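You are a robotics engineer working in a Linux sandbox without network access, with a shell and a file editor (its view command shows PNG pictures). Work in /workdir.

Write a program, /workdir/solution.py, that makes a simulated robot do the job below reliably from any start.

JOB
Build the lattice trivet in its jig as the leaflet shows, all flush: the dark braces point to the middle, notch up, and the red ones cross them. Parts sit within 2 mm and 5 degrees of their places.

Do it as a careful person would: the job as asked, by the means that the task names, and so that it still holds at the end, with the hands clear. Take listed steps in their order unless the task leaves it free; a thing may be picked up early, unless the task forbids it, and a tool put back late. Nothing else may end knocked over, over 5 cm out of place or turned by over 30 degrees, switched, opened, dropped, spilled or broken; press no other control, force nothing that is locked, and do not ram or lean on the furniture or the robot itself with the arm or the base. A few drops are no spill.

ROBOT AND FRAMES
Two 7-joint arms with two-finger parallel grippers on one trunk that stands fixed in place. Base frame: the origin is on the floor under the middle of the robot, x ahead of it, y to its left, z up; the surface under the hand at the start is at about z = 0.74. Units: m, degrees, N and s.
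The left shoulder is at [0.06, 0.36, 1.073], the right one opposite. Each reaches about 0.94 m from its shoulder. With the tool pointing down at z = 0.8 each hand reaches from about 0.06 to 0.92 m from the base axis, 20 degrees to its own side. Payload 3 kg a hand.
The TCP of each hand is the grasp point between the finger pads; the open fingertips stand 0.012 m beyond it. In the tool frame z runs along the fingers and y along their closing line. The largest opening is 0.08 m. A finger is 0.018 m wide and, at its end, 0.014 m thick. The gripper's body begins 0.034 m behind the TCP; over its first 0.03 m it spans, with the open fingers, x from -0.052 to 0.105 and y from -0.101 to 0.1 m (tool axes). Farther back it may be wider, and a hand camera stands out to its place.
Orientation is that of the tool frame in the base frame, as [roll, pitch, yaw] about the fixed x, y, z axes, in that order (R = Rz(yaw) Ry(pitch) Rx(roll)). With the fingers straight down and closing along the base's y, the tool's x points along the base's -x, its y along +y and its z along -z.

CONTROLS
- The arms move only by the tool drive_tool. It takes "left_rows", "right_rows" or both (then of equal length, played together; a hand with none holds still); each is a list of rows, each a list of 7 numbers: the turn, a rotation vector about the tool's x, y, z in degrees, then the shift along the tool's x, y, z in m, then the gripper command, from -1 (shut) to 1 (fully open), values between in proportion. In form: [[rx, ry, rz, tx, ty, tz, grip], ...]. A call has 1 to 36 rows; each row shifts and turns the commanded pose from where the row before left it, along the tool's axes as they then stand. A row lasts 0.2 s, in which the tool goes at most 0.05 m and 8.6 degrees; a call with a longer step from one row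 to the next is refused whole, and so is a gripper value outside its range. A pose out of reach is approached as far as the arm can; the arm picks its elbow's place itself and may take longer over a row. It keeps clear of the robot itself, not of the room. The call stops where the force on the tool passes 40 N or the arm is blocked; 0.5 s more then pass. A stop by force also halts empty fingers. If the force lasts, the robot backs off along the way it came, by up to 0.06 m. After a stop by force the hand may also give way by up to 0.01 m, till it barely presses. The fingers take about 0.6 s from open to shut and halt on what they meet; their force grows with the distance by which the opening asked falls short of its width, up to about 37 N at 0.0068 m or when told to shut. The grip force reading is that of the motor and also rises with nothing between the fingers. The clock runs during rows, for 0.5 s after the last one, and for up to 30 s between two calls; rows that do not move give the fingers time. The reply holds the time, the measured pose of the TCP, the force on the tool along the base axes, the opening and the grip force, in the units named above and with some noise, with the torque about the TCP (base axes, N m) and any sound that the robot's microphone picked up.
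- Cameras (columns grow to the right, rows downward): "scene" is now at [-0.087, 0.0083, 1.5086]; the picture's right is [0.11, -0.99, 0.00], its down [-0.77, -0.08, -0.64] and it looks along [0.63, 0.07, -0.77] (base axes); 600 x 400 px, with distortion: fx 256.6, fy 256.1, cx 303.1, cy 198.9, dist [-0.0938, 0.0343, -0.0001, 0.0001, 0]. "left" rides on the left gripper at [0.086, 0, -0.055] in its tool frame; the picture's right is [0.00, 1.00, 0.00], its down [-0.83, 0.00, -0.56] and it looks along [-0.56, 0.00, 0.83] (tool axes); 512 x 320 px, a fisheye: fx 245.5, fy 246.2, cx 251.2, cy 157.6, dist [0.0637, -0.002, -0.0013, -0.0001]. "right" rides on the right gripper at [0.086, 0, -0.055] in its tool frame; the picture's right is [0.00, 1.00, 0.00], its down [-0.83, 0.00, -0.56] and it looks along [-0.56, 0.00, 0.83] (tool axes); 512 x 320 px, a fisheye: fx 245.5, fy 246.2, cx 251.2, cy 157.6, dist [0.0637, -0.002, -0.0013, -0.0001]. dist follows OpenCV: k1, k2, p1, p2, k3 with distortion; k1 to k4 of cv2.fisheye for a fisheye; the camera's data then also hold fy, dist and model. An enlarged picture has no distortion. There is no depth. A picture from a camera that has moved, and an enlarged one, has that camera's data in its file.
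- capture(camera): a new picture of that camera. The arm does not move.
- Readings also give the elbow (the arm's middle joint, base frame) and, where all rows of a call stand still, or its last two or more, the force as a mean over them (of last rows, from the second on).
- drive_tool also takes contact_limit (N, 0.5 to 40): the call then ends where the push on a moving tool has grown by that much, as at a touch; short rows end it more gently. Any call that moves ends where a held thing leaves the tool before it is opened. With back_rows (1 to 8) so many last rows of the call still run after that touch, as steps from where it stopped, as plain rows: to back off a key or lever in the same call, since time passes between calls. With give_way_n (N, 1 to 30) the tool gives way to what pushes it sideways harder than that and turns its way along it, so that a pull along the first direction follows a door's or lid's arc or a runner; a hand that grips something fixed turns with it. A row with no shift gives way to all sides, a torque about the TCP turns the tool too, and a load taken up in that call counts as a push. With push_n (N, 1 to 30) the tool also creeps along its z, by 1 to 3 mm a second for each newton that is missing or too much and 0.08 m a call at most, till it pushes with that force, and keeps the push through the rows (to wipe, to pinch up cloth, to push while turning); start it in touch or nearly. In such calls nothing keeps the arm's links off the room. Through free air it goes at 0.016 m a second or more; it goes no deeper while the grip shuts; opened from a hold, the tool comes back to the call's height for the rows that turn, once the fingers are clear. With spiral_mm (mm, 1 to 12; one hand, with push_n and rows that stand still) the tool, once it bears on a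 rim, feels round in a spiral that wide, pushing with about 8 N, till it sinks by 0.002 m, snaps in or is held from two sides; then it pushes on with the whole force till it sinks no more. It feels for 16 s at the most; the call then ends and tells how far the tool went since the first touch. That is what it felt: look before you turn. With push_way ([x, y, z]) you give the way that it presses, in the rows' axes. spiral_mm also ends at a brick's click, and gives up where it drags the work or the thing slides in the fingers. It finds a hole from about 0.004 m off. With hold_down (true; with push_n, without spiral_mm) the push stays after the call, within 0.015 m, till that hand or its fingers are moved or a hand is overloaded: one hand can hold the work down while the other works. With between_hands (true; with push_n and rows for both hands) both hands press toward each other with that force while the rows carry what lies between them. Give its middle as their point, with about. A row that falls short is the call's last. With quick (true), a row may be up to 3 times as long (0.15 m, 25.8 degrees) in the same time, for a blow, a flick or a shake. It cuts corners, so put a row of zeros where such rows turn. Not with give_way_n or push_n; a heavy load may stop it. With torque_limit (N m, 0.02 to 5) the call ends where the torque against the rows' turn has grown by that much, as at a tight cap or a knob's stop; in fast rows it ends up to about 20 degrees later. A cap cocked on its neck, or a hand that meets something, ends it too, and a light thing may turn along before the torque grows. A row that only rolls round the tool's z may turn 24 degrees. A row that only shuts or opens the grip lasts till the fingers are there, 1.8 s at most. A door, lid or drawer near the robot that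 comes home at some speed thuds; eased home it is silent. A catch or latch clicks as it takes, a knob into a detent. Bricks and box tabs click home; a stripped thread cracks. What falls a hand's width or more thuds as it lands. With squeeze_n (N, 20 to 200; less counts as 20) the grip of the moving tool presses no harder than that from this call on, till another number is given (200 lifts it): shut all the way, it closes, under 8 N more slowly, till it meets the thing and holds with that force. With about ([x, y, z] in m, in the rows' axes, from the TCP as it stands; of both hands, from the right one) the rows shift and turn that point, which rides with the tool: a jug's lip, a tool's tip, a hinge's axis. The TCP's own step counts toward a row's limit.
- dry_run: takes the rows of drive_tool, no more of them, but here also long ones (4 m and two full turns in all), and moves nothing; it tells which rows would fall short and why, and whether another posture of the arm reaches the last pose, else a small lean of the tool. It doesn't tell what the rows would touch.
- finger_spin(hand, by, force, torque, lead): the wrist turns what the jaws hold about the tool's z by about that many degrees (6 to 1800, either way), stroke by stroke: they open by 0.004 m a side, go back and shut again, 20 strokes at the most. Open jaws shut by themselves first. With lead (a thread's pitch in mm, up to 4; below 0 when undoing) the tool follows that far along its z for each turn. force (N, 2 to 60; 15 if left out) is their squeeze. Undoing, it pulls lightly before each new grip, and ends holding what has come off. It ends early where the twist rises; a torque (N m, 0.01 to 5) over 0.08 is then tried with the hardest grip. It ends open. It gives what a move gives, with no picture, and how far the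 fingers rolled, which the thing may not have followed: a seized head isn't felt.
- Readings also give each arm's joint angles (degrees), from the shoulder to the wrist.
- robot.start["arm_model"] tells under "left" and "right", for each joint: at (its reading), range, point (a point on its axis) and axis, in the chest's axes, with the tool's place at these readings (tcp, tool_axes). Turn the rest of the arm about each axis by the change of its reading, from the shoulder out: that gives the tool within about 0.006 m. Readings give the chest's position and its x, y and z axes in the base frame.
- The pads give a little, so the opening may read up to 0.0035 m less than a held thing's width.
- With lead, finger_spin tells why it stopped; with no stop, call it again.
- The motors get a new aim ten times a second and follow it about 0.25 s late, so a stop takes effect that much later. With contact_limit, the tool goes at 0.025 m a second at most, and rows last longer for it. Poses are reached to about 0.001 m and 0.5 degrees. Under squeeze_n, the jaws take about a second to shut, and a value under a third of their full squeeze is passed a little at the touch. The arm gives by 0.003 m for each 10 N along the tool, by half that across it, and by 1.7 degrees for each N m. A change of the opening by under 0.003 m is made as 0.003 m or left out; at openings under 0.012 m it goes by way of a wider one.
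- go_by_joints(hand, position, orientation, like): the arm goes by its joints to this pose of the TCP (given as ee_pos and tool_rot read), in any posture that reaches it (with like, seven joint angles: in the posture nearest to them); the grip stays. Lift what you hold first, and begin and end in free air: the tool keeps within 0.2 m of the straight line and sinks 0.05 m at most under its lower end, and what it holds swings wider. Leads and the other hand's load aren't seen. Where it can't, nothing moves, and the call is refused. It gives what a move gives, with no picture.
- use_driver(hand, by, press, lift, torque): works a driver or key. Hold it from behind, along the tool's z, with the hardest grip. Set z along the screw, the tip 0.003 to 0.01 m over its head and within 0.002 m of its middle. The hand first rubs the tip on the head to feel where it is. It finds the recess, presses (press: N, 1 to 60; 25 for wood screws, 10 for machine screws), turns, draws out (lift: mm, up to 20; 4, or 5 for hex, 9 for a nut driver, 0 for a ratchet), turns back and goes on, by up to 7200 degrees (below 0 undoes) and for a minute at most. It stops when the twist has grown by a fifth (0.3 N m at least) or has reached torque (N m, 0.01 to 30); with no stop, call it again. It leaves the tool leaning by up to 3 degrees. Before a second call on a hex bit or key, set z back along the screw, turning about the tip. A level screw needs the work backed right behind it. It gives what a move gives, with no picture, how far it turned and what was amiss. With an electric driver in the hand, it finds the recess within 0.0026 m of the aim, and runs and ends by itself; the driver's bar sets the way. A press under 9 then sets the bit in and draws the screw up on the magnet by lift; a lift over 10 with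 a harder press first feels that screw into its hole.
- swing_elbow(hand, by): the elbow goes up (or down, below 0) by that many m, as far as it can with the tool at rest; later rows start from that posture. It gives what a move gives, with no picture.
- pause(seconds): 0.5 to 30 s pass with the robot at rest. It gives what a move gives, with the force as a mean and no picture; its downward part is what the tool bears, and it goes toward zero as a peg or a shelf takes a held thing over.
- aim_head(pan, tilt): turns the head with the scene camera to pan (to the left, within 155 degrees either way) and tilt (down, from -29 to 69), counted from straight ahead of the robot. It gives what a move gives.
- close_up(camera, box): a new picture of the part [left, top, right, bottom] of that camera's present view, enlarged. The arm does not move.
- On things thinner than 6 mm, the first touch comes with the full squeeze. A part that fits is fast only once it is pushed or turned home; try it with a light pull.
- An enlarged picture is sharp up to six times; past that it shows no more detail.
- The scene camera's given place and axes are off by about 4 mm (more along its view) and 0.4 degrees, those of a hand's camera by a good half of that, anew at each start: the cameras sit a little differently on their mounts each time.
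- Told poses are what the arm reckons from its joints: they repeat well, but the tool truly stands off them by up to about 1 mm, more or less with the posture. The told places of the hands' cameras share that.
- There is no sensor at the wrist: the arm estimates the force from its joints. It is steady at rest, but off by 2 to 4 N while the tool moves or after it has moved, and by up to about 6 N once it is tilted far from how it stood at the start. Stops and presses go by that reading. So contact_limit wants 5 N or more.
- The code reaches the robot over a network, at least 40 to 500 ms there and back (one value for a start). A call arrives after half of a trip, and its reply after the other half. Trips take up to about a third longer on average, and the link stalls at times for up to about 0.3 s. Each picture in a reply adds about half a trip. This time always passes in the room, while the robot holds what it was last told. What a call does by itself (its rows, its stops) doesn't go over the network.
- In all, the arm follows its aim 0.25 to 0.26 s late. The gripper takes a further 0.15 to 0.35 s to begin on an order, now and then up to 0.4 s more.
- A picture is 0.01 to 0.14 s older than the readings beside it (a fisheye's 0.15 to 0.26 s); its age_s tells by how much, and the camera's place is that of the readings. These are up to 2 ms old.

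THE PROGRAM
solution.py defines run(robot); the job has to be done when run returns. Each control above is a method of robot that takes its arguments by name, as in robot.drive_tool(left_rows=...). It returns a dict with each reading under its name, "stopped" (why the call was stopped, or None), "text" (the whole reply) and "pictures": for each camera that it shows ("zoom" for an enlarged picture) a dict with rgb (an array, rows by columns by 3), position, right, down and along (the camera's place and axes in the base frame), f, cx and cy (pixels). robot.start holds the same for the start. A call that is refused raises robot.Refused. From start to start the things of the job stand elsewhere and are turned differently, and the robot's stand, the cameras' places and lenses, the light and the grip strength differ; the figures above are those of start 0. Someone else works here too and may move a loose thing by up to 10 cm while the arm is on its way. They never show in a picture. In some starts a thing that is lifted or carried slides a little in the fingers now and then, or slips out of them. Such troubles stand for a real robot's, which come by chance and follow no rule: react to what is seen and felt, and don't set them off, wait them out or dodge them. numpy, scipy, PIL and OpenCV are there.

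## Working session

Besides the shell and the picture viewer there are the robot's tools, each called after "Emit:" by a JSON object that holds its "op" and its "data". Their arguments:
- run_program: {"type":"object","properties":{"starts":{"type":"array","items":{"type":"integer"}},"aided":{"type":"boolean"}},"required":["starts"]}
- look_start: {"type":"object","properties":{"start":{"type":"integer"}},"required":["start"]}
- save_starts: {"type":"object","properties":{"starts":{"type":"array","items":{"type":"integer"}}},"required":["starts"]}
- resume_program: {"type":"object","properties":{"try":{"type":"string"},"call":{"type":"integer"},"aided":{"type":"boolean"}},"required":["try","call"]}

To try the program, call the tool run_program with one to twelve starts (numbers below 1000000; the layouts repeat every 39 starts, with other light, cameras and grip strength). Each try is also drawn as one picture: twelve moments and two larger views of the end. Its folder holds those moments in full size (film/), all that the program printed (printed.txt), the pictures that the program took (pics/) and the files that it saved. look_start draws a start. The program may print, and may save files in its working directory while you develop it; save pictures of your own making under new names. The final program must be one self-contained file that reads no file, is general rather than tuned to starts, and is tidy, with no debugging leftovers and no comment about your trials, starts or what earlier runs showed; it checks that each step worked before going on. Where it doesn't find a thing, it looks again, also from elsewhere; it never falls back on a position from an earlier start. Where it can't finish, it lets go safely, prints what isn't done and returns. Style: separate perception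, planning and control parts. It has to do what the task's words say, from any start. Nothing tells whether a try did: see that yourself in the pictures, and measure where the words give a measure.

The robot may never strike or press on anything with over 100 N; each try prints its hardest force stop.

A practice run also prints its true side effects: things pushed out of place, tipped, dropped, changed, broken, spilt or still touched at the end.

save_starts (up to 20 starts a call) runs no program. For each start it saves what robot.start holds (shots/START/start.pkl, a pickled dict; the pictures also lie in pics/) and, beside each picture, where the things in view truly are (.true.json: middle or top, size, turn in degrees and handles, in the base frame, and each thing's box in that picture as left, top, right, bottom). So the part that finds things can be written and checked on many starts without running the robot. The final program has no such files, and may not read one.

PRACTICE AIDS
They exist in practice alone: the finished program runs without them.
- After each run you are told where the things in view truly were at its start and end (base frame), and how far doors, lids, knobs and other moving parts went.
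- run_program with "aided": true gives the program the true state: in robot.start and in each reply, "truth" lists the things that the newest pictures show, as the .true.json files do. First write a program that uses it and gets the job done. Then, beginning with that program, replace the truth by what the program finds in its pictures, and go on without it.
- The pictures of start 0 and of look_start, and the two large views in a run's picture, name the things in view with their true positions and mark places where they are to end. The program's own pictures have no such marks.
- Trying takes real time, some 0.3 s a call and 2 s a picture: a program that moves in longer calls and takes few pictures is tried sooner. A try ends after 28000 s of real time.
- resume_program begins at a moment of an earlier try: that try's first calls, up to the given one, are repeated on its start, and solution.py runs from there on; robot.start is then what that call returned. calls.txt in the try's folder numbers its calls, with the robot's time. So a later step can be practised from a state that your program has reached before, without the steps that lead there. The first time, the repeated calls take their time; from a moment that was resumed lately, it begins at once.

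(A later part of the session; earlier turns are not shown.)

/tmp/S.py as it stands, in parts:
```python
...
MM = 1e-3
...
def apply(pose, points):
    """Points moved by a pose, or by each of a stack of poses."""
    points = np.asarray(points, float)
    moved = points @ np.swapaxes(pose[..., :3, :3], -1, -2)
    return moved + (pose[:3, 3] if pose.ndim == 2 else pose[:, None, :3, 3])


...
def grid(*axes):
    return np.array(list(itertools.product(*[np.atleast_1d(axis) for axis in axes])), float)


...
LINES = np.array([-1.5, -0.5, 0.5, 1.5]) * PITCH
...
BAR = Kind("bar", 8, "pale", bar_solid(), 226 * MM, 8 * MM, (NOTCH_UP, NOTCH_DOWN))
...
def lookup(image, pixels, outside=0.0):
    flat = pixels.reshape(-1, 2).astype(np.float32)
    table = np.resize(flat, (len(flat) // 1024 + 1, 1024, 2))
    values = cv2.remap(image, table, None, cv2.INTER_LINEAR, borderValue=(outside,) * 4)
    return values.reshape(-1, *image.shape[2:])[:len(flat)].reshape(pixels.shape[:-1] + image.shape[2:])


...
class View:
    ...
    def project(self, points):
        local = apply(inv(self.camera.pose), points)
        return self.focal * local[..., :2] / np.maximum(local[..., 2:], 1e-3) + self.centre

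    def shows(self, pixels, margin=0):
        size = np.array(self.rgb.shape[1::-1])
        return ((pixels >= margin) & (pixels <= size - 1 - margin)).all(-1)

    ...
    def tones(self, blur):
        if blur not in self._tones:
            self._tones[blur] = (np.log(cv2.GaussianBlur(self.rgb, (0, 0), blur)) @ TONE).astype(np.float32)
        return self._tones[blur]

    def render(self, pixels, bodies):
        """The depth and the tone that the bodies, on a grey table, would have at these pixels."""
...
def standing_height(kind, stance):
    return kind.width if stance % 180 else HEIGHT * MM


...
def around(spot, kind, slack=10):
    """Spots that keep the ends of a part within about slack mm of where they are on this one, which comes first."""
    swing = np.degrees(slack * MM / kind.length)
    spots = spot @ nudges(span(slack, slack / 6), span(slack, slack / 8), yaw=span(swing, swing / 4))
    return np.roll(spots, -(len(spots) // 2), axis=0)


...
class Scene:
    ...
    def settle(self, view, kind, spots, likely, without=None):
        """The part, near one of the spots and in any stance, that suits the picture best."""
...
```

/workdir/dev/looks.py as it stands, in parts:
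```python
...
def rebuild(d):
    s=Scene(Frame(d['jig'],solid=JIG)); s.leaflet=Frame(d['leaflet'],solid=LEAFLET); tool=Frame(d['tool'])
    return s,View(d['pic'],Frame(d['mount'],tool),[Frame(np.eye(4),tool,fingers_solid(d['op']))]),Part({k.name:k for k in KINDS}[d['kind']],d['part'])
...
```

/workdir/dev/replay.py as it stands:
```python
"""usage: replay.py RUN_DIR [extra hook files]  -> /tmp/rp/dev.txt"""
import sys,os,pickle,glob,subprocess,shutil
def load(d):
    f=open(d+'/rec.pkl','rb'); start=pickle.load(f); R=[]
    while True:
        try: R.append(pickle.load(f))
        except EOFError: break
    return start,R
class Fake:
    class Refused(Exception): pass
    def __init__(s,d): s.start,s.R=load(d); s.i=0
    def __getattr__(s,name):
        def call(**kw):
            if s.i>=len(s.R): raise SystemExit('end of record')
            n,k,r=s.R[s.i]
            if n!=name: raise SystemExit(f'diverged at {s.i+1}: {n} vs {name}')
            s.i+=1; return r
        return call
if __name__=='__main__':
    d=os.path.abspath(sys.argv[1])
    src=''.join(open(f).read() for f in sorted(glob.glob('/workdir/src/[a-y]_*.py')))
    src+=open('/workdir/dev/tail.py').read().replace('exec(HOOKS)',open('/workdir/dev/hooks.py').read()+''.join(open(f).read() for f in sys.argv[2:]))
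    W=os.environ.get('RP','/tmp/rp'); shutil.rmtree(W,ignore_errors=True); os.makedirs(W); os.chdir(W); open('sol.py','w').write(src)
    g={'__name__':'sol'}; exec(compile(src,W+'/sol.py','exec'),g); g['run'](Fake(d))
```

```bash
cd /workdir && sed -n 1,260p src/f_builder.py
```

```text
# ------------------------------------------------------------------------------------------------
# Control: the job
# ------------------------------------------------------------------------------------------------

PUSH, FLUSH, ENTERED = 15, 1.6 * MM, 2.5 * MM
PATIENCE = 24
ROUGHLY = (1, 1, 1, 0.6, 0.6, 0.6)
EXACTLY = {INTO_SLOTS: (0.6, 0.25, 0.8, 0.5, 0.3, 0.2), INTO_NOTCHES: (0.35, 0.35, 1, 0.4, 0.3, 0.13),
           INTO_CORNERS: (0.4, 0.3, 0.6, 0.5, 0.5, 0.3)}


class Insertion:
    """Brings a held part into its place by sight and touch."""

    def __init__(self, scene, arm, place, goal):
        self.scene, self.arm, self.place = scene, arm, place
        self.seat, self.first_hold = inv(scene.lattice.pose) @ goal, arm.load.local
        self.gripped_end = -1 if inv(arm.load.local)[0, 3] < 0 else 1
        self.home = self.ways = None

    def sight(self):
        """Looks, and works out the tool's readings with the part seated and on the two ways in."""
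        scene, arm = self.scene, self.arm
        view, tool = arm.look()
        arm.load.local, share = scene.measure_hold(view, tool, arm.load)
        offset, goal, grasp = tool.parent.pose @ inv(tool.pose), scene.lattice.pose @ self.seat, inv(arm.load.local)
        self.home = offset @ goal @ grasp
        self.ways = {end: offset @ entry_poses(goal, self.place, end) @ grasp for end in (1, -1)}
        return share

    def check_hold(self):
        """Looks, and gives up on a part that has slid so far that it has to be gripped anew."""
        arm, kind = self.arm, self.place.kind
        share = self.sight()
        slide = untwist(arm.load.local @ inv(self.first_hold))
        # An upper bar shows no notches, so only a small slide of it can be measured well.
        limit = 1.5 if self.place.way is INTO_NOTCHES else 6
        if share < SEEN or np.abs(slide).max() > limit or np.isinf(release_height(self.scene, kind, self.home)[0]):
            raise Setback(f"the {kind.name} has slid in the fingers")

    def heights(self):
        """How far the two ends of the part are above their seats."""
        load = self.arm.load
        ends = apply(load.local, load.spine[[0, -1]])
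        return (apply(self.arm.pose, ends) - apply(self.home, ends))[:, 2]

    def way_left(self):
        return self.arm.pose[2, 3] - self.home[2, 3]

    def line_up(self, attempt):
        """Puts the part exactly over its place, and returns the way in. Tries take the usable ways in turn."""
        arm, place = self.arm, self.place
        self.check_hold()
        costs = {end: strain(arm.side, self.ways[end]).max()
                 for end in ((self.gripped_end,) if place.kind is BAR else (1, -1))}
        usable = [end for end in sorted(costs, key=costs.get) if np.isfinite(costs[end])]
        if not usable:
            raise Setback(f"{place.name} is out of reach")
        end = usable[attempt % len(usable)]
        drop = max(arm.aim[2, 3] - self.ways[end][0][2, 3], 0.005)
        arm.move(lifted(self.ways[end][0], drop))
        if arm.lower(drop) and arm.pose[2, 3] > self.ways[end][0][2, 3] + 2 * MM:
            raise Setback(f"something lies over {place.name}")
        self.check_hold()
        arm.land(self.ways[end][0], EXACTLY[place.way])
        return self.ways[end] @ inv(self.ways[end][0]) @ arm.aim

    def enter(self, way):
        """Takes the part along its way in; says whether it has entered."""
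        arm, place = self.arm, self.place
        if not arm.drive(way[1:3], contact_limit=TOUCH):
            return False
        arm.drive(way[3:], contact_limit=PUSH)
        if place.kind is not BAR:
            self.sight()
            return self.heights().max() < place.entry - ENTERED
        arm.lower(self.way_left() + 3 * MM)
        self.sight()
        for _ in range(3):
            if self.heights().max() > FLUSH:
                self.weave()
        return self.way_left() < 3.5 * MM

    def weave(self):
        """Swings a bar about its gripped end while pressing, so that the other end drops in."""
        arm = self.arm
        pivot = Part(BAR, arm.aim @ arm.load.local).spot @ turn(yaw=90 - 90 * self.gripped_end) @ shift(BAR.length / 2)
        arm.rub(weaving(arm.aim, pivot, (2.5, 0) if self.place.way is INTO_SLOTS else (0, 1.2), 1.5), 12)
        self.sight()

    def run(self):
        """Leaves the part in its place, as deep as the fingers can follow it."""
        arm = self.arm
        for attempt in range(4):
            way = self.line_up(attempt)
            if self.enter(way):
                break
            arm.move(lifted(way[0], 8 * MM))
        else:
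            raise Setback(f"{self.place.name} does not go in")
        short = release_height(self.scene, self.place.kind, self.home)[1]
        arm.lower(self.way_left() + (-short if short else 6 * MM), PUSH)
        arm.release(RELEASE_PLAY)


class Workshop:
    """The two arms and the head: moves them about the scene, and keeps the scene up to date."""

    def __init__(self, robot):
        self.arms = {side: Arm(robot, side) for side in SIDES}
        self.head = Head(robot)
        self.scene = None

    def travel(self, arm, goal):
        path = route(self.scene, arm.side, arm.aim, goal, arm.points)
        if path is None:
            arm.goal = goal
            raise Setback(f"the {arm.side} hand has no free way")
        arm.follow(path)

    def rise(self, arm):
        arm.move(aloft(self.scene, arm.aim, arm.points))

    def park(self, arm):
        if not arm.is_resting:
            self.rise(arm)
            self.travel(arm, arm.rest)
        if arm.is_wound:
            arm.unwind()

    def engage(self, side, opening):
        """The empty arm of that side, ready to move, with the other one out of its way."""
        arm = self.arms[side]
        self.park(self.arms[OTHER[side]])
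        if arm.is_wound:
            self.park(arm)
        arm.asked_opening = opening
        return arm

    def starts(self):
        return {side: arm.aim for side, arm in self.arms.items()}

    def prepare(self, pan):
        """Finds the jig and its surroundings, and brings the three cameras to agree on it."""
        for arm in self.arms.values():
            arm.move(lifted(arm.aim, max(arm.rest[2, 3] - arm.aim[2, 3], 0)))
            arm.unwind()
        view = self.head.look(pan)
        jig = find_jig(view, TABLE_HEIGHT)
        if not jig:
            raise Setback("the jig is not to be seen")
        self.scene, seen = Scene(jig), jig.pose
        self.find_surroundings(view)
        right, left = (self.calibrate(side) for side in SIDES)
        jig.local = right @ twist(untwist(inv(right) @ left) / 2)
        view.camera.local = inv(view.camera.parent.pose) @ jig.pose @ inv(seen) @ view.camera.pose
        self.scene.align(view, view.camera, HEAD_DOUBT)
        self.head.mount_error = view.camera.local
        self.find_surroundings(view)
        self.scene.find_loose_parts(view, self.scene.middle, self.scene.half_size)

    def find_surroundings(self, view):
        scene = self.scene
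        scene.find_table(view)
        scene.leaflet = find_leaflet(view, scene.table, scene.jig) or scene.leaflet
        if not scene.leaflet:
            raise Setback("the leaflet is not to be seen")

    def calibrate(self, side):
        """Finds where the camera sits on the hand, from three sides and a touch; returns the jig's pose."""
        arm, jig, inward = self.engage(side, WIDE_OPEN), Frame(self.scene.jig.pose, solid=JIG), -SIDES[side]
        looks = []
        for x, y, z, yaw in ((-0.03, -0.07, 0.17, 90), (-0.12, -0.03, 0.17, 0), (-0.07, -0.05, 0.08, 40)):
            self.travel(arm, self.scene.jig.pose @ shift(x, y * inward, z) @ turn(180, 0, 180 + yaw * inward))
            looks.append(arm.look())
        views, tools = zip(*looks)
        search(views[0], jig, [jig], jig, nudges(span(26, 2), span(26, 2), span(9, 3)), blur=3)
        fit(views[:1], [jig], [jig], {jig: level(5, 2, height=5)}, reaches=(8, 5))
        mounts = tuple(view.camera for view in views)
        doubts = {mounts: (2, 2, 5, 0.3, 0.3, 0.3), **{tool: (0.3, 0.3, 0.3, 0.06, 0.06, 0.06) for tool in tools}}
        fit(views, [jig], [jig], {jig: level(5, 1, height=5), **doubts}, reaches=(12, 8, 4))
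        arm.set_opening(0)
        floor = lifted(arm.aim, jig.pose[2, 3] + FINGERTIP * MM - arm.aim[2, 3])
        arm.move(lifted(floor, 0.02))
        touched = arm.lower(0.04)
        sink = shift(z=arm.pose[2, 3] - floor[2, 3])
        arm.move(lifted(floor, CARRY_HEIGHT))
        for frame in (jig, *mounts):
            frame.local = inv(frame.pose @ inv(frame.local)) @ sink @ frame.pose
        fit(views, [jig], [jig], {jig: level(3, 1), **doubts}, reaches=(5, 3, 2))
        if not touched or min(support(view, jig, [jig]) for view in views) < SEEN:
            raise Setback(f"the {side} camera does not agree on the jig")
        arm.mount.local = mounts[0].local
        return jig.pose

    def look_around(self, pan):
        """Clears the hands, and returns the head's view."""
        for arm in self.arms.values():
            self.park(arm)
        view = self.head.look(pan)
        self.scene.align(view, view.camera, HEAD_DOUBT)
        return view

    def look_down(self, pose):
        """Looks for the parts round a point of the table with a hand camera."""
        scene = self.scene
        spot = shift(*pose[:2, 3], scene.table[2, 3])
        look = plan_looking(scene, self.starts(), spot)
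        if look:
            arm = self.engage(look.side, WIDE_OPEN)
            self.travel(arm, look.tool)
            view, tool = arm.look()
            scene.align(view, tool, ARM_DOUBT)
            scene.find_loose_parts(view, spot, (0.3, 0.3), inspecting=True)

    def look_for_missing(self):
        """Looks down on the jig and then all over the table, until every part is accounted for."""
        scene = self.scene
        spots = scene.middle @ nudges(x=(-200, 120), y=span(330, 330))
        for spot in [scene.table, *sorted(spots, key=lambda spot: norm(spot - scene.table))]:
            if any(map(scene.missing, KINDS)):
                self.look_down(spot)

    def inspect(self, arm, carry):
        """Goes over a loose part and measures it with the hand camera; says whether the carry still suits."""
        scene, part = self.scene, carry.part
        self.travel(arm, lifted(part.spot @ carry.pick, CARRY_HEIGHT))
        stance = part.stance
        seen = scene.settle(arm.look()[0], part.kind, around(part.spot, part.kind), [stance], without=part)
        part.support, part.inspected = seen.support, seen.support > SEEN
        if not part.inspected:
            raise Setback(f"a {part.kind.name} is not where it was")
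        part.local = seen.pose
        return part.stance == stance and np.isfinite(with_pick(scene, carry).cost)

    def pick_up(self, carry):
        """Looks at the part, grips and lifts it. Returns the arm, or None if what it sees calls for another plan."""
        arm, part = self.engage(carry.side, carry.opening), carry.part
        if not self.inspect(arm, carry):
            return None
        pick = part.spot @ carry.pick
        arm.asked_opening = with_pick(self.scene, carry).opening
        arm.move(lifted(pick, 0.03))
        arm.land(lifted(pick, 0.02), ROUGHLY)
        arm.lower(arm.pose[2, 3] - pick[2, 3])
        if arm.pose[2, 3] > pick[2, 3] + 2.5 * MM:
            raise Setback(f"the fingers met something beside a {part.kind.name}")
        arm.grip(part.kind, twist(untwist(inv(arm.pose) @ pick) * (1, 0, 1, 0, 1, 0)) @ carry.hold)
        self.scene.loose.remove(part)
        self.rise(arm)
        return arm

    def carry_over(self, arm, goal):
        self.travel(arm, aloft(self.scene, goal @ inv(arm.load.local), arm.points))

    def look_at_load(self, arm):
        """Measures the hold, and says whether that worked."""
        hold, share = self.scene.measure_hold(*arm.look(), arm.load)
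```

```bash
cd /workdir && sed -n 260,500p src/f_builder.py; cat dev/tail.py; cat dev/hooks.py; cat dev/looks.py; cat /tmp/t.py
```

```text
        hold, share = self.scene.measure_hold(*arm.look(), arm.load)
        if share > SEEN:
            arm.load.local = hold
        return share > SEEN

    def put_down(self, arm, goal):
        """Stands the held part on the table at goal and lets go."""
        self.carry_over(arm, goal)
        self.look_at_load(arm)
        arm.move(lifted(goal @ inv(arm.load.local), 0.02))
        self.let_go(arm, 0.03)

    def let_go(self, arm, depth):
        arm.lower(depth)
        kind, stance = arm.load.kind, Part(arm.load.kind, arm.pose @ arm.load.local).stance
        pose = arm.pose @ arm.load.local
        spot = shift(*pose[:2, 3], self.scene.table[2, 3]) @ turn(yaw=heading(pose))
        self.scene.loose.append(Part(kind, spot @ resting(kind, stance)))
        arm.release(2 * RELEASE_PLAY)
        self.rise(arm)

    def put_away(self, arm, suits=None):
        """Stands the held part on a free spot, if possible one where it suits."""
        self.rise(arm)
        hold = arm.load.local
        carry = Carry(0, arm.side, Part(arm.load.kind, turn(roll=180) @ hold), None, None, hold, None)
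        for wish in (suits, None):
            goal = with_spot(self.scene, carry, arm.aim, free_spots(self.scene, arm.load.kind), wish).goal
            if goal is not None:
                return self.put_down(arm, goal)
        raise Setback(f"there is no room for a {arm.load.kind.name}")

    def hand_over(self, giver, carry):
        """Lets the other hand take the held part, and returns that arm."""
        kind, taker = giver.load.kind, self.arms[OTHER[giver.side]]
        self.carry_over(giver, carry.goal)
        if not self.look_at_load(giver):
            raise Setback(f"the {kind.name} has slid in the fingers")
        giver.move(carry.goal @ inv(giver.load.local))
        grip = giver.pose @ giver.load.local @ inv(carry.next_hold)
        taker.asked_opening = held_width(kind, carry.next_hold) + 0.014
        self.travel(taker, grip @ shift(z=-STAND_OFF))
        try:
            taker.move(grip @ shift(z=-0.025))
            taker.land(grip @ shift(z=-0.025), ROUGHLY)
            taker.feel((grip - taker.pose)[:3, 3])
            if taker.is_off(grip, 3, 2):
                raise Setback(f"the hands did not meet on a {kind.name}")
            giver.set_opening(0)
            taker.grip(kind, carry.next_hold)
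            giver.release(0.014)
        finally:
            for arm in (giver, taker):
                if not arm.load:
                    arm.move(arm.aim @ shift(z=-STAND_OFF))
        self.park(giver)
        return taker

    def press(self, spot):
        """Presses on a spot with shut fingertips, weaving if need be; says whether they get down to it."""
        press = plan_pressing(self.scene, self.starts(), spot)
        if not press:
            raise Setback("no hand can press there")
        arm = self.engage(press.side, 0)
        self.travel(arm, lifted(press.tool, 0.022))
        arm.lower(0.03, PUSH)
        if arm.pose[2, 3] - press.tool[2, 3] > FLUSH:
            arm.rub(weaving(arm.aim, spot @ shift(0.1), (0, 2), 1.2), 2 * PUSH)
        proud = arm.pose[2, 3] - press.tool[2, 3]
        self.rise(arm)
        return -3 * FLUSH < proud < FLUSH


class Builder:
    """Looks, plans and moves until each place of the leaflet is filled."""

    def __init__(self, robot):
        self.shop = Workshop(robot)
        self.places = {place.name: place for place in leaflet_steps()}
        self.prepared, self.trouble, self.pressed = False, [], None

    @property
    def scene(self):
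        return self.shop.scene

    def open_places(self):
        return [place for name, place in self.places.items() if not self.scene or name not in self.scene.built]

    def put_in(self, arm, goal, place):
        """Puts the held part into its place and presses it home."""
        part = self.scene.awaited = Part(place.kind, self.scene.lattice.pose @ place.pose)
        self.shop.carry_over(arm, goal)
        Insertion(self.scene, arm, place, goal).run()
        self.scene.loose.append(part)
        self.shop.rise(arm)
        self.press_home(part, place, first_end=-np.sign((inv(part.pose) @ arm.pose)[0, 3]) or 1)

    def press_home(self, part, place, first_end=1):
        """Presses on a part that lies in its place, and counts it as built if it feels flush."""
        scene, self.pressed = self.scene, place
        seated = Part(place.kind, place.pose, scene.lattice)
        for along in (first_end, -first_end) if place.kind is BAR else (0,):
            if not self.shop.press(seated.spot @ shift(along * PITCH * MM, 0, HEIGHT * MM)):
                raise Setback(f"{place.name} is not flush")
        scene.loose.remove(part)
        scene.built[place.name], scene.awaited = seated, None

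    def clear_stray(self, part, place):
        """Presses a part home that has fallen into the open place, or else stands it on the table."""
        ends = apply(inv(self.scene.lattice.pose @ place.pose) @ part.pose, part.spine[[0, -1]])
        in_place = np.abs(np.abs(ends[:, :2]) - part.spine[-1, :2]).max() < 2.5 * MM
        if in_place and (part.kind, part.stance) == (place.kind, place.stance) and self.pressed is not place:
            self.press_home(part, place)
        elif not self.fetch([part]):
            raise Setback(f"a fallen {part.kind.name} can't be taken")

    def fetch(self, parts, suits=None):
        """Moves one of the parts to a free spot; says whether there was a way to."""
        carry = plan_fetching(self.scene, parts, suits)
        arm = carry and self.shop.pick_up(carry)
        if arm:
            self.shop.put_down(arm, carry.goal)
        return bool(carry)

    def stand_up(self, parts, place):
        """Turns one of the parts toward the stance that the place needs; says whether there was a way to."""
        def suits(part):
            return plan_placing(scene, [part], place) if part.stance == place.stance else turnable(part)

        def turnable(part):
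            return plan_turning(scene, [part], place.stance)

        scene, carry = self.scene, plan_turning(self.scene, parts, place.stance)
        if not carry:
            return self.fetch(parts, turnable)
        arm = self.shop.pick_up(carry)
        if arm:
            self.shop.put_away(self.shop.hand_over(arm, carry), suits)
        return True

    def advance(self, place):
        """Takes one step toward filling a place."""
        scene = self.scene
        strays = [part for part in scene.loose if scene.is_stray(part)]
        if strays:
            return self.clear_stray(max(strays, key=lambda part: part.pose[2, 3]), place)
        parts = [part for part in scene.loose if part.kind is place.kind]
        ready = [part for part in parts if part.stance == place.stance]
        carry = plan_placing(scene, ready, place)
        if carry:
            arm, self.pressed = self.shop.pick_up(carry), None
            return arm and self.put_in(arm, carry.goal, place)
        if self.fetch(ready, lambda part: plan_placing(scene, [part], place)):
            return
        if self.stand_up([part for part in parts if part.stance % 180], place):
            return
        doubtful = [part for part in parts if not part.inspected]
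        if doubtful:
            return self.shop.look_down(doubtful[0].pose)
        if scene.missing(place.kind) or not self.stand_up([part for part in parts if part not in ready], place):
            raise Setback(f"no part for {place.name} can be taken")

    def note_trouble(self):
        """Remembers what the arms were heading for, and where they were, when a step went wrong."""
        busy = [arm for arm in self.shop.arms.values() if not arm.is_resting]
        self.scene.failed_poses += [arm.goal for arm in busy]
        self.trouble = self.trouble or [arm.pose for arm in busy]

    def take_stock(self, pan):
        """Frees the hands, finds the loose parts anew, and checks the built ones."""
        shop, scene = self.shop, self.scene
        for arm in sorted(shop.arms.values(), key=lambda arm: bool(arm.load)):
            if arm.load:
                shop.put_away(arm)
            shop.park(arm)
        view = shop.look_around(pan)
        shop.find_surroundings(view)
        scene.find_loose_parts(view, scene.middle, scene.half_size)
        while self.trouble:
            shop.look_down(self.trouble.pop())
        shop.look_for_missing()
        if not any(map(scene.is_stray, scene.loose)):
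            for name in scene.check_built(view):
                scene.loose.append(scene.built.pop(name))
                self.press_home(scene.loose[-1], self.places[name])
            shop.look_for_missing()

    def build(self):
        """Goes on until the trivet stands checked, or too many steps in a row have got it no further."""
        upset, idle, fewest = None, 0, len(self.places)
        while idle < PATIENCE:
            pan, todo = (0, 0, 12, -12)[idle % 4], self.open_places()
            try:
                if not self.prepared:
                    self.shop.prepare(pan)
                    self.prepared = True
                    self.shop.look_for_missing()
                elif upset or not todo:
                    self.take_stock(pan)
                    if not self.open_places():
                        return None
                else:
                    self.advance(todo[0])
                upset = None
            except Setback as setback:
                upset = setback
                if self.prepared:
                    self.note_trouble()
            idle = 0 if len(self.open_places()) < fewest else idle + 1
            fewest = min(fewest, len(self.open_places()))
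        return upset

    def finish(self):
        """Lets go of what the hands hold, and takes them away."""
        for arm in sorted(self.shop.arms.values(), key=lambda arm: bool(arm.load)):
            with contextlib.suppress(Setback):
                if arm.load:
                    self.shop.put_away(arm)
            with contextlib.suppress(Setback):
                if arm.load:
                    self.shop.let_go(arm, 0.2)
                if self.prepared:
                    self.shop.park(arm)


def run(robot):
    builder = Builder(robot)
    setback = builder.build()
    builder.finish()
    if builder.open_places():
        print("Not done:", ", ".join(place.name for place in builder.open_places()))
    if setback:
        print("Stopped because", setback)


# ===== dev harness =====
import pickle, time, traceback, zlib
_log = open("dev.txt", "w")
np.set_printoptions(precision=2, suppress=True, linewidth=220)
def LOG(*a):
    print(*a, file=_log, flush=True)
class Recorder:
    def __init__(self, robot):
        self._robot, self.start, self.Refused, self.n = robot, robot.start, robot.Refused, 0
        self._f = open("rec.pkl", "wb"); pickle.dump(robot.start, self._f)
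    def __getattr__(self, name):
        def call(**kw):
            try:
                r = getattr(self._robot, name)(**kw)
            except self.Refused as e:
                LOG("   REFUSED", name, e); raise
            self.n += 1
            pickle.dump((name, kw, r), self._f); self._f.flush()
            if name == "drive_tool":
                for h in ("left", "right"):
                    if h + "_rows" in kw:
                        t = [l for l in r["text"].split("\n") if ":" not in l[:24] and "joints allow" not in l]
                        LOG(f"      #{self.n} t={r['clock']} {h[0]} n={len(kw[h+'_rows'])}", np.array(r[h + "_ee_pos"]) * 1e3, r[h + "_tool_rot"], "F", r[h + "_wrist_force"], "w", r[h + "_grip_width"], " ".join(t)[:90] or r["stopped"] or "")
            else:
                LOG(f"      #{self.n} {name}", r["text"][:200] if name == "dry_run" else "")
            return r
        return call
def _wrap(owner, name, after):
    old = getattr(owner, name) if isinstance(owner, type) else globals()[name]
    def new(*a, **k):
        r = old(*a, **k); after(r, *a, **k); return r
    setattr(owner, name, new) if isinstance(owner, type) else globals().__setitem__(name, new)
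def _overlay(view, targets, bodies, scale=2):
    im = np.clip((view.rgb - BLACK_LEVEL) * 1.2, 0, 255).astype(np.uint8); im = cv2.resize(im, None, fx=scale, fy=scale, interpolation=cv2.INTER_CUBIC)
    for t in targets:
        o = Outline(view, t, bodies)
        if not len(o.points): continue
        off, cl = o.measure(2.0)
        for p, a, c in zip(o.pixels(), off, cl):
            col = (0, 255, 0) if abs(a) < .7 and c > .3 else (255, 255, 0) if abs(a) < 1.5 and c > .3 else (255, 0, 255)
            q = ((p + .5) * scale - .5) * 16; cv2.circle(im, (int(q[0]), int(q[1])), 14, col, -1, cv2.LINE_AA, 4)
    return im
_state = {}
def _save(tag, view, targets, bodies, scale=2):
    cv2.imwrite(f"o{_state['robot'].n:04d}_{tag}.jpg", _overlay(view, targets, bodies, scale)[..., ::-1], [1, 88])
def _after_fit(r, views, targets, bodies, doubts, **k): _state["fit"] = (views, targets, bodies, doubts)
_wrap(None, "fit", _after_fit)
exec(HOOKS)
_run = run
def run(robot):
    rec = _state["robot"] = Recorder(robot); t = time.time()
    try:
        _run(rec)
    except BaseException:
        LOG(traceback.format_exc()); print(traceback.format_exc()[-300:])
    rec.capture(camera="scene")
    LOG("real time", time.time() - t)
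def _eul(T): return Rotation.from_matrix(T[:3, :3]).as_euler("xyz", degrees=True).round().astype(int).tolist()
def _desc(s, p): return f"{p.kind.name[0]}{p.stance}{'!' if s.is_stray(p) else ''}{(p.pose[:3 if s.is_stray(p) else 2, 3] * 1e3).round().astype(int).tolist()}{_eul(p.spot) if s.is_stray(p) else round(heading(p.pose))}".replace(" ", "")
def _cal(r, self, side):
    views, targets, bodies, doubts = _state["fit"]; arm = self.arms[side]
    LOG("CAL", arm.side, "mount", untwist(inv(arm.told_mount) @ arm.mount.local), "jig", untwist(r), np.array([support(v, targets[0], bodies) for v in views]))
_wrap(Workshop, "calibrate", _cal)
def _parts(r, s, view, *a, **k):
    LOG("SURVEY", "hand" if k else "head", "leaflet", untwist(inv(s.table) @ s.leaflet.pose)[[0, 1, 5]], "jig %.2f" % support(view, s.jig, s.bodies()), "missing", [s.missing(k) for k in KINDS], " ".join(_desc(s, p) for p in s.loose if view.covers(p) > .5))
    _save("survey", view, s.bodies(), s.bodies(), 1)
_wrap(Scene, "find_loose_parts", _parts)
_old_pick = Workshop.pick_up
def _pick(self, c):
    how = "H" if c.next_hold is not None else "F" if c.goal[2, 3] < self.scene.table[2, 3] + .012 else ""
    LOG("PLAN", _state.get("place"), c.side[0] + how, round(c.cost, 2), _desc(self.scene, c.part), "pick", _eul(c.part.spot @ c.pick), "put", c.goal[:2, 3] * 1e3, _eul(c.goal @ inv(c.hold)), round(c.opening * 1e3))
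    _state["carry"] = c
    return _old_pick(self, c)
Workshop.pick_up = _pick
_old_advance = Builder.advance
def _advance(self, place):
    _state["place"] = place.name
    return _old_advance(self, place)
Builder.advance = _advance
def _settle(r, s, view, kind, spots, likely, without=None):
    if without:
        LOG("  SETTLE", untwist(inv(spots[0]) @ r.spot), r.stance, round(r.support, 2)); _save("settle", view, [r], s.bodies(without) + [r], 1)
_wrap(Scene, "settle", _settle)
def _hold(r, s, view, tool, load):
    views, targets, bodies, doubts = _state["fit"]; held = targets[0]; c = _state["carry"]
    LOG("  SIGHT h", untwist(r[0] @ inv(c.hold)), "arm", untwist(tool.local)[[0, 1, 2, 5]], "part-goal", untwist(inv(c.goal) @ held.pose), "sup", round(r[1], 2), round(support(view, s.jig, bodies), 2), "lat", untwist(s.lattice.local)[[0, 1, 5]])
    _save("sight", view, targets, bodies, 1)
_wrap(Scene, "measure_hold", _hold)
def _heights(r, self): LOG("  HEIGHTS", self.heights() * 1e3, round(self.way_left() * 1e3, 1))
_wrap(Insertion, "sight", _heights)
def _lined(r, self, attempt): LOG("  LINED", attempt, min((untwist(inv(w[0]) @ self.arm.pose) for w in self.ways.values()), key=norm))
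_wrap(Insertion, "line_up", _lined)
_old_release = Arm.release
def _release(self, play):
    LOG("  RELEASE"); return _old_release(self, play)
Arm.release = _release
def _wig(r, self, *a): LOG("  WIGGLED")
_wrap(Arm, "rub", _wig)
_wrap(Arm, "unwind", lambda r, self: LOG("  UNWOUND", self.side, self.reply[self.side + "_joint angles"], self.pose[:3, 3]))
_wrap(None, "plan_pressing", lambda r, *a: _state.__setitem__("press", r))
_old_rise = Workshop.rise
def _rise(self, arm):
    p = _state.get("press")
    if p and p.side == arm.side and norm((arm.pose - p.tool)[:2, 3]) < .01 and arm.opening < .003:
        LOG("  PRESSED", round((arm.pose - p.tool)[2, 3] * 1e3, 2), p.side, round(p.cost, 1)); _state["press"] = None
    return _old_rise(self, arm)
Workshop.rise = _rise
_old_check = Scene.check_built
def _check(s, view):
    before = set(s.built); sups = np.array([support(view, p, s.bodies()) for p in s.built.values()])
    r = _old_check(s, view); LOG("NOTE check", "proud", r, "gone", sorted(before - set(s.built)), " " * 40, sups); return r
Scene.check_built = _check
_old_init = Setback.__init__
def _setback(self, *a): LOG("SETBACK", *a); _old_init(self, *a)
Setback.__init__ = _setback
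"""Rebuilds the inspect views of runs: yields (tag, scene, view, part as believed)."""
import sys; sys.path.insert(0,'/workdir/dev')
from lib import *
from replay import load
def looks(run):
    start,R=load(run); L=open(run+'/dev.txt').read(); s=scene_from(run); s.loose=[]
    class Rb: pass
    r=Rb(); r.start=start; mounts={}
    for side in SIDES:
        m=np.array(re.findall(r'CAL '+side+r' mount \[(.*?)\]',L)[-1].split(),float); mounts[side]=Arm(r,side).told_mount@twist(m)
    n=0
    for l in L.split('\n'):
        m=re.match(r'\s+#(\d+)',l)
        if m: n=int(m.group(1))
        if l.startswith('PLAN'): plan=l
        if l.startswith('  SETTLE'):
            m=re.search(r' ([bdr])(\d+)\[(-?\d+),(-?\d+)\](-?\d+)',plan)
            if not m: continue
            k,st,x,y,a=m.groups(); kind={'b':BAR,'d':DARK,'r':RED}[k]
            part=Part(kind,shift(int(x)*MM,int(y)*MM,s.table[2,3])@turn(yaw=int(a))@resting(kind,int(st)))
            side=R[n-1][1]['camera']; last=R[n-2][2]
            tool=Frame(shift(*last[side+'_ee_pos'])@turn(*last[side+'_tool_rot']))
            yield dict(tag=run.split('/')[-1][2:].replace('_start','/')+f'#{n}',pic=R[n-1][2]['pictures']['zoom'],tool=tool.local,mount=mounts[side],op=last[side+'_grip_width'],kind=kind.name,part=part.local,jig=s.jig.local,leaflet=s.leaflet.local,said=l.split(']')[1].split())
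def rebuild(d):
    s=Scene(Frame(d['jig'],solid=JIG)); s.leaflet=Frame(d['leaflet'],solid=LEAFLET); tool=Frame(d['tool'])
    return s,View(d['pic'],Frame(d['mount'],tool),[Frame(np.eye(4),tool,fingers_solid(d['op']))]),Part({k.name:k for k in KINDS}[d['kind']],d['part'])
if __name__=='__main__':
    D=[d for run in sorted(glob.glob('/workdir/runs/'+sys.argv[1]+'*')) for d in looks(run)]
    pickle.dump(D,open(f'/workdir/data/looks{sys.argv[1]}.pkl','wb')); print(len(D))
import sys; sys.path.insert(0,'/workdir/dev')
from looks import *
D=pickle.load(open('/workdir/data/looks020.pkl','rb'))
for d in D:
    if d['kind']=='bar' or d['tag'].split('/')[1][:2] not in('13','16'): continue
    s,view,old=rebuild(d); kind=old.kind; spots=around(old.spot,kind); out=[]
    for stance in (0,180,90,270):
        foot=Frame(spots[0]); part=Part(kind,resting(kind,stance),foot); bodies=s.bodies()+[part]
        search(view,part,bodies,foot,inv(spots[0])@spots,2); fit([view],[part],bodies,{foot:level(2,2,height=.5)},reaches=(4,4,2))
        o=Outline(view,part,bodies); a,b=o.agreement(); out.append(f'{stance}: {a:.2f} {b/25:.2f}')
        if stance==0:
            mid=np.abs(o.points[:,0])<.006; off,cl=o.measure(2); info=(mid.sum(),)
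            top=apply(part.spot,grid(np.array([-12,0,12])*MM,0,HEIGHT*MM)); t=lookup(view.tones(1),view.project(top))[:,0]
    print(d['tag'],d['kind'][0],old.stance,d['said'],' | '.join(out),info,(t[1]-(t[0]+t[2])/2).round(2))
```

```bash
cd /workdir && cat > /tmp/t2.py <<'EOF'
import sys; sys.path.insert(0,'/workdir/dev')
from looks import *
D=pickle.load(open('/workdir/data/looks020.pkl','rb'))+pickle.load(open('/workdir/data/looks019.pkl','rb'))
res={}
for d in D:
    s,view,old=rebuild(d); kind=old.kind; spots=around(old.spot,kind)
    seen=s.settle(view,kind,spots,[old.stance])
    xs=LINES*MM if kind is BAR else np.array([0.])
    h=standing_height(kind,seen.stance)
    top=apply(seen.spot,grid(xs,0,h)[:,None].repeat(3,1).reshape(-1,3)+np.tile(np.array([[-12,0,0],[0,0,0],[12,0,0]])*MM,(len(xs),1)))
    px=view.project(top); ok=(view.shows(px,3)&np.isinf(view.render(px,[])[0])).reshape(-1,3).all(1)
    t=lookup(view.tones(1),px)[:,0].reshape(-1,3); c=t[:,1]-(t[:,0]+t[:,2])/2
    res.setdefault((kind.name,seen.stance),[]).append((float(np.median(c[ok])) if ok.any() else np.nan,d['tag'],round(seen.support,2)))
for k,v in res.items():
    v.sort(); print(k,len(v),' '.join(f'{a:.2f}' for a,_,_ in v[:6]),'...',' '.join(f'{a:.2f}({t},{su})' for a,t,su in v[-5:]))
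    print('    low',[(round(a,2),t) for a,t,_ in v[:5]])
EOF
time python3 /tmp/t2.py
```

```text
('bar', 0) 60 -0.90 -0.88 -0.79 -0.76 -0.71 -0.70 ... -0.53(0/13#96,0.81) -0.53(0/10#71,0.79) -0.51(9/3#128,0.82) -0.51(0/13#130,0.78) -0.40(0/9#136,0.85)
    low [(-0.9, '0/9#38'), (-0.88, '0/14#37'), (-0.79, '0/10#137'), (-0.76, '0/9#149'), (-0.71, '0/17#44')]
('bar', 180) 59 -0.02 -0.00 -0.00 0.00 0.00 0.00 ... 0.01(0/10#257,0.89) 0.01(0/19#252,0.9) 0.01(0/12#264,0.88) 0.01(0/11#215,0.88) 0.01(0/12#291,0.91)
    low [(-0.02, '0/17#248'), (-0.0, '0/15#256'), (-0.0, '0/11#240'), (0.0, '0/8#177'), (0.0, '9/3#257')]
('dark brace', 0) 76 -1.13 -1.10 -1.08 -1.06 -1.06 -1.04 ... -0.36(0/16#350,0.97) -0.31(0/10#465,0.9) -0.19(0/19#406,0.91) -0.00(0/19#425,0.0) 0.09(0/15#419,0.83)
    low [(-1.13, '0/18#310'), (-1.1, '0/16#309'), (-1.08, '0/18#380'), (-1.06, '0/17#458'), (-1.06, '0/8#333')]
('dark brace', 180) 6 -0.66 -0.65 -0.56 -0.56 -0.48 -0.39 ... -0.65(0/16#348,0.96) -0.56(0/10#405,0.96) -0.56(0/19#516,0.95) -0.48(0/16#387,0.97) -0.39(0/13#399,0.98)
    low [(-0.66, '0/19#522'), (-0.65, '0/16#348'), (-0.56, '0/10#405'), (-0.56, '0/19#516'), (-0.48, '0/16#387')]
('red brace', 180) 67 -0.06 -0.04 -0.03 -0.03 -0.03 -0.02 ... 0.05(0/8#424,0.97) 0.05(0/16#550,0.97) 0.06(0/10#603,0.93) 0.06(0/19#763,0.92) 0.09(0/19#749,0.98)
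    low [(-0.06, '0/16#583'), (-0.04, '0/17#626'), (-0.03, '0/11#506'), (-0.03, '0/17#645'), (-0.03, '0/18#559')]
('dark brace', 90) 8 -0.67 -0.56 -0.49 -0.47 -0.47 -0.45 ... -0.47(9/1#507,0.98) -0.47(0/13#439,0.97) -0.45(9/1#493,0.92) -0.40(0/16#423,0.91) -0.38(0/19#546,0.93)
    low [(-0.67, '0/13#433'), (-0.56, '0/19#551'), (-0.49, '0/16#429'), (-0.47, '9/1#507'), (-0.47, '0/13#439')]
('red brace', 90) 3 -0.63 -0.26 -0.25 ... -0.63(0/18#524,0.97) -0.26(0/18#506,0.93) -0.25(0/18#504,0.97)
    low [(-0.63, '0/18#524'), (-0.26, '0/18#506'), (-0.25, '0/18#504')]
('dark brace', 270) 8 -0.63 -0.56 -0.52 -0.49 -0.39 -0.38 ... -0.49(9/3#421,0.96) -0.39(0/19#443,0.96) -0.38(9/3#447,0.94) -0.38(9/3#445,0.94) -0.29(9/3#423,0.96)
    low [(-0.63, '9/3#461'), (-0.56, '9/3#527'), (-0.52, '9/3#494'), (-0.49, '9/3#421'), (-0.39, '0/19#443')]
real	0m51.499s
user	0m49.149s
sys	0m4.858s
```

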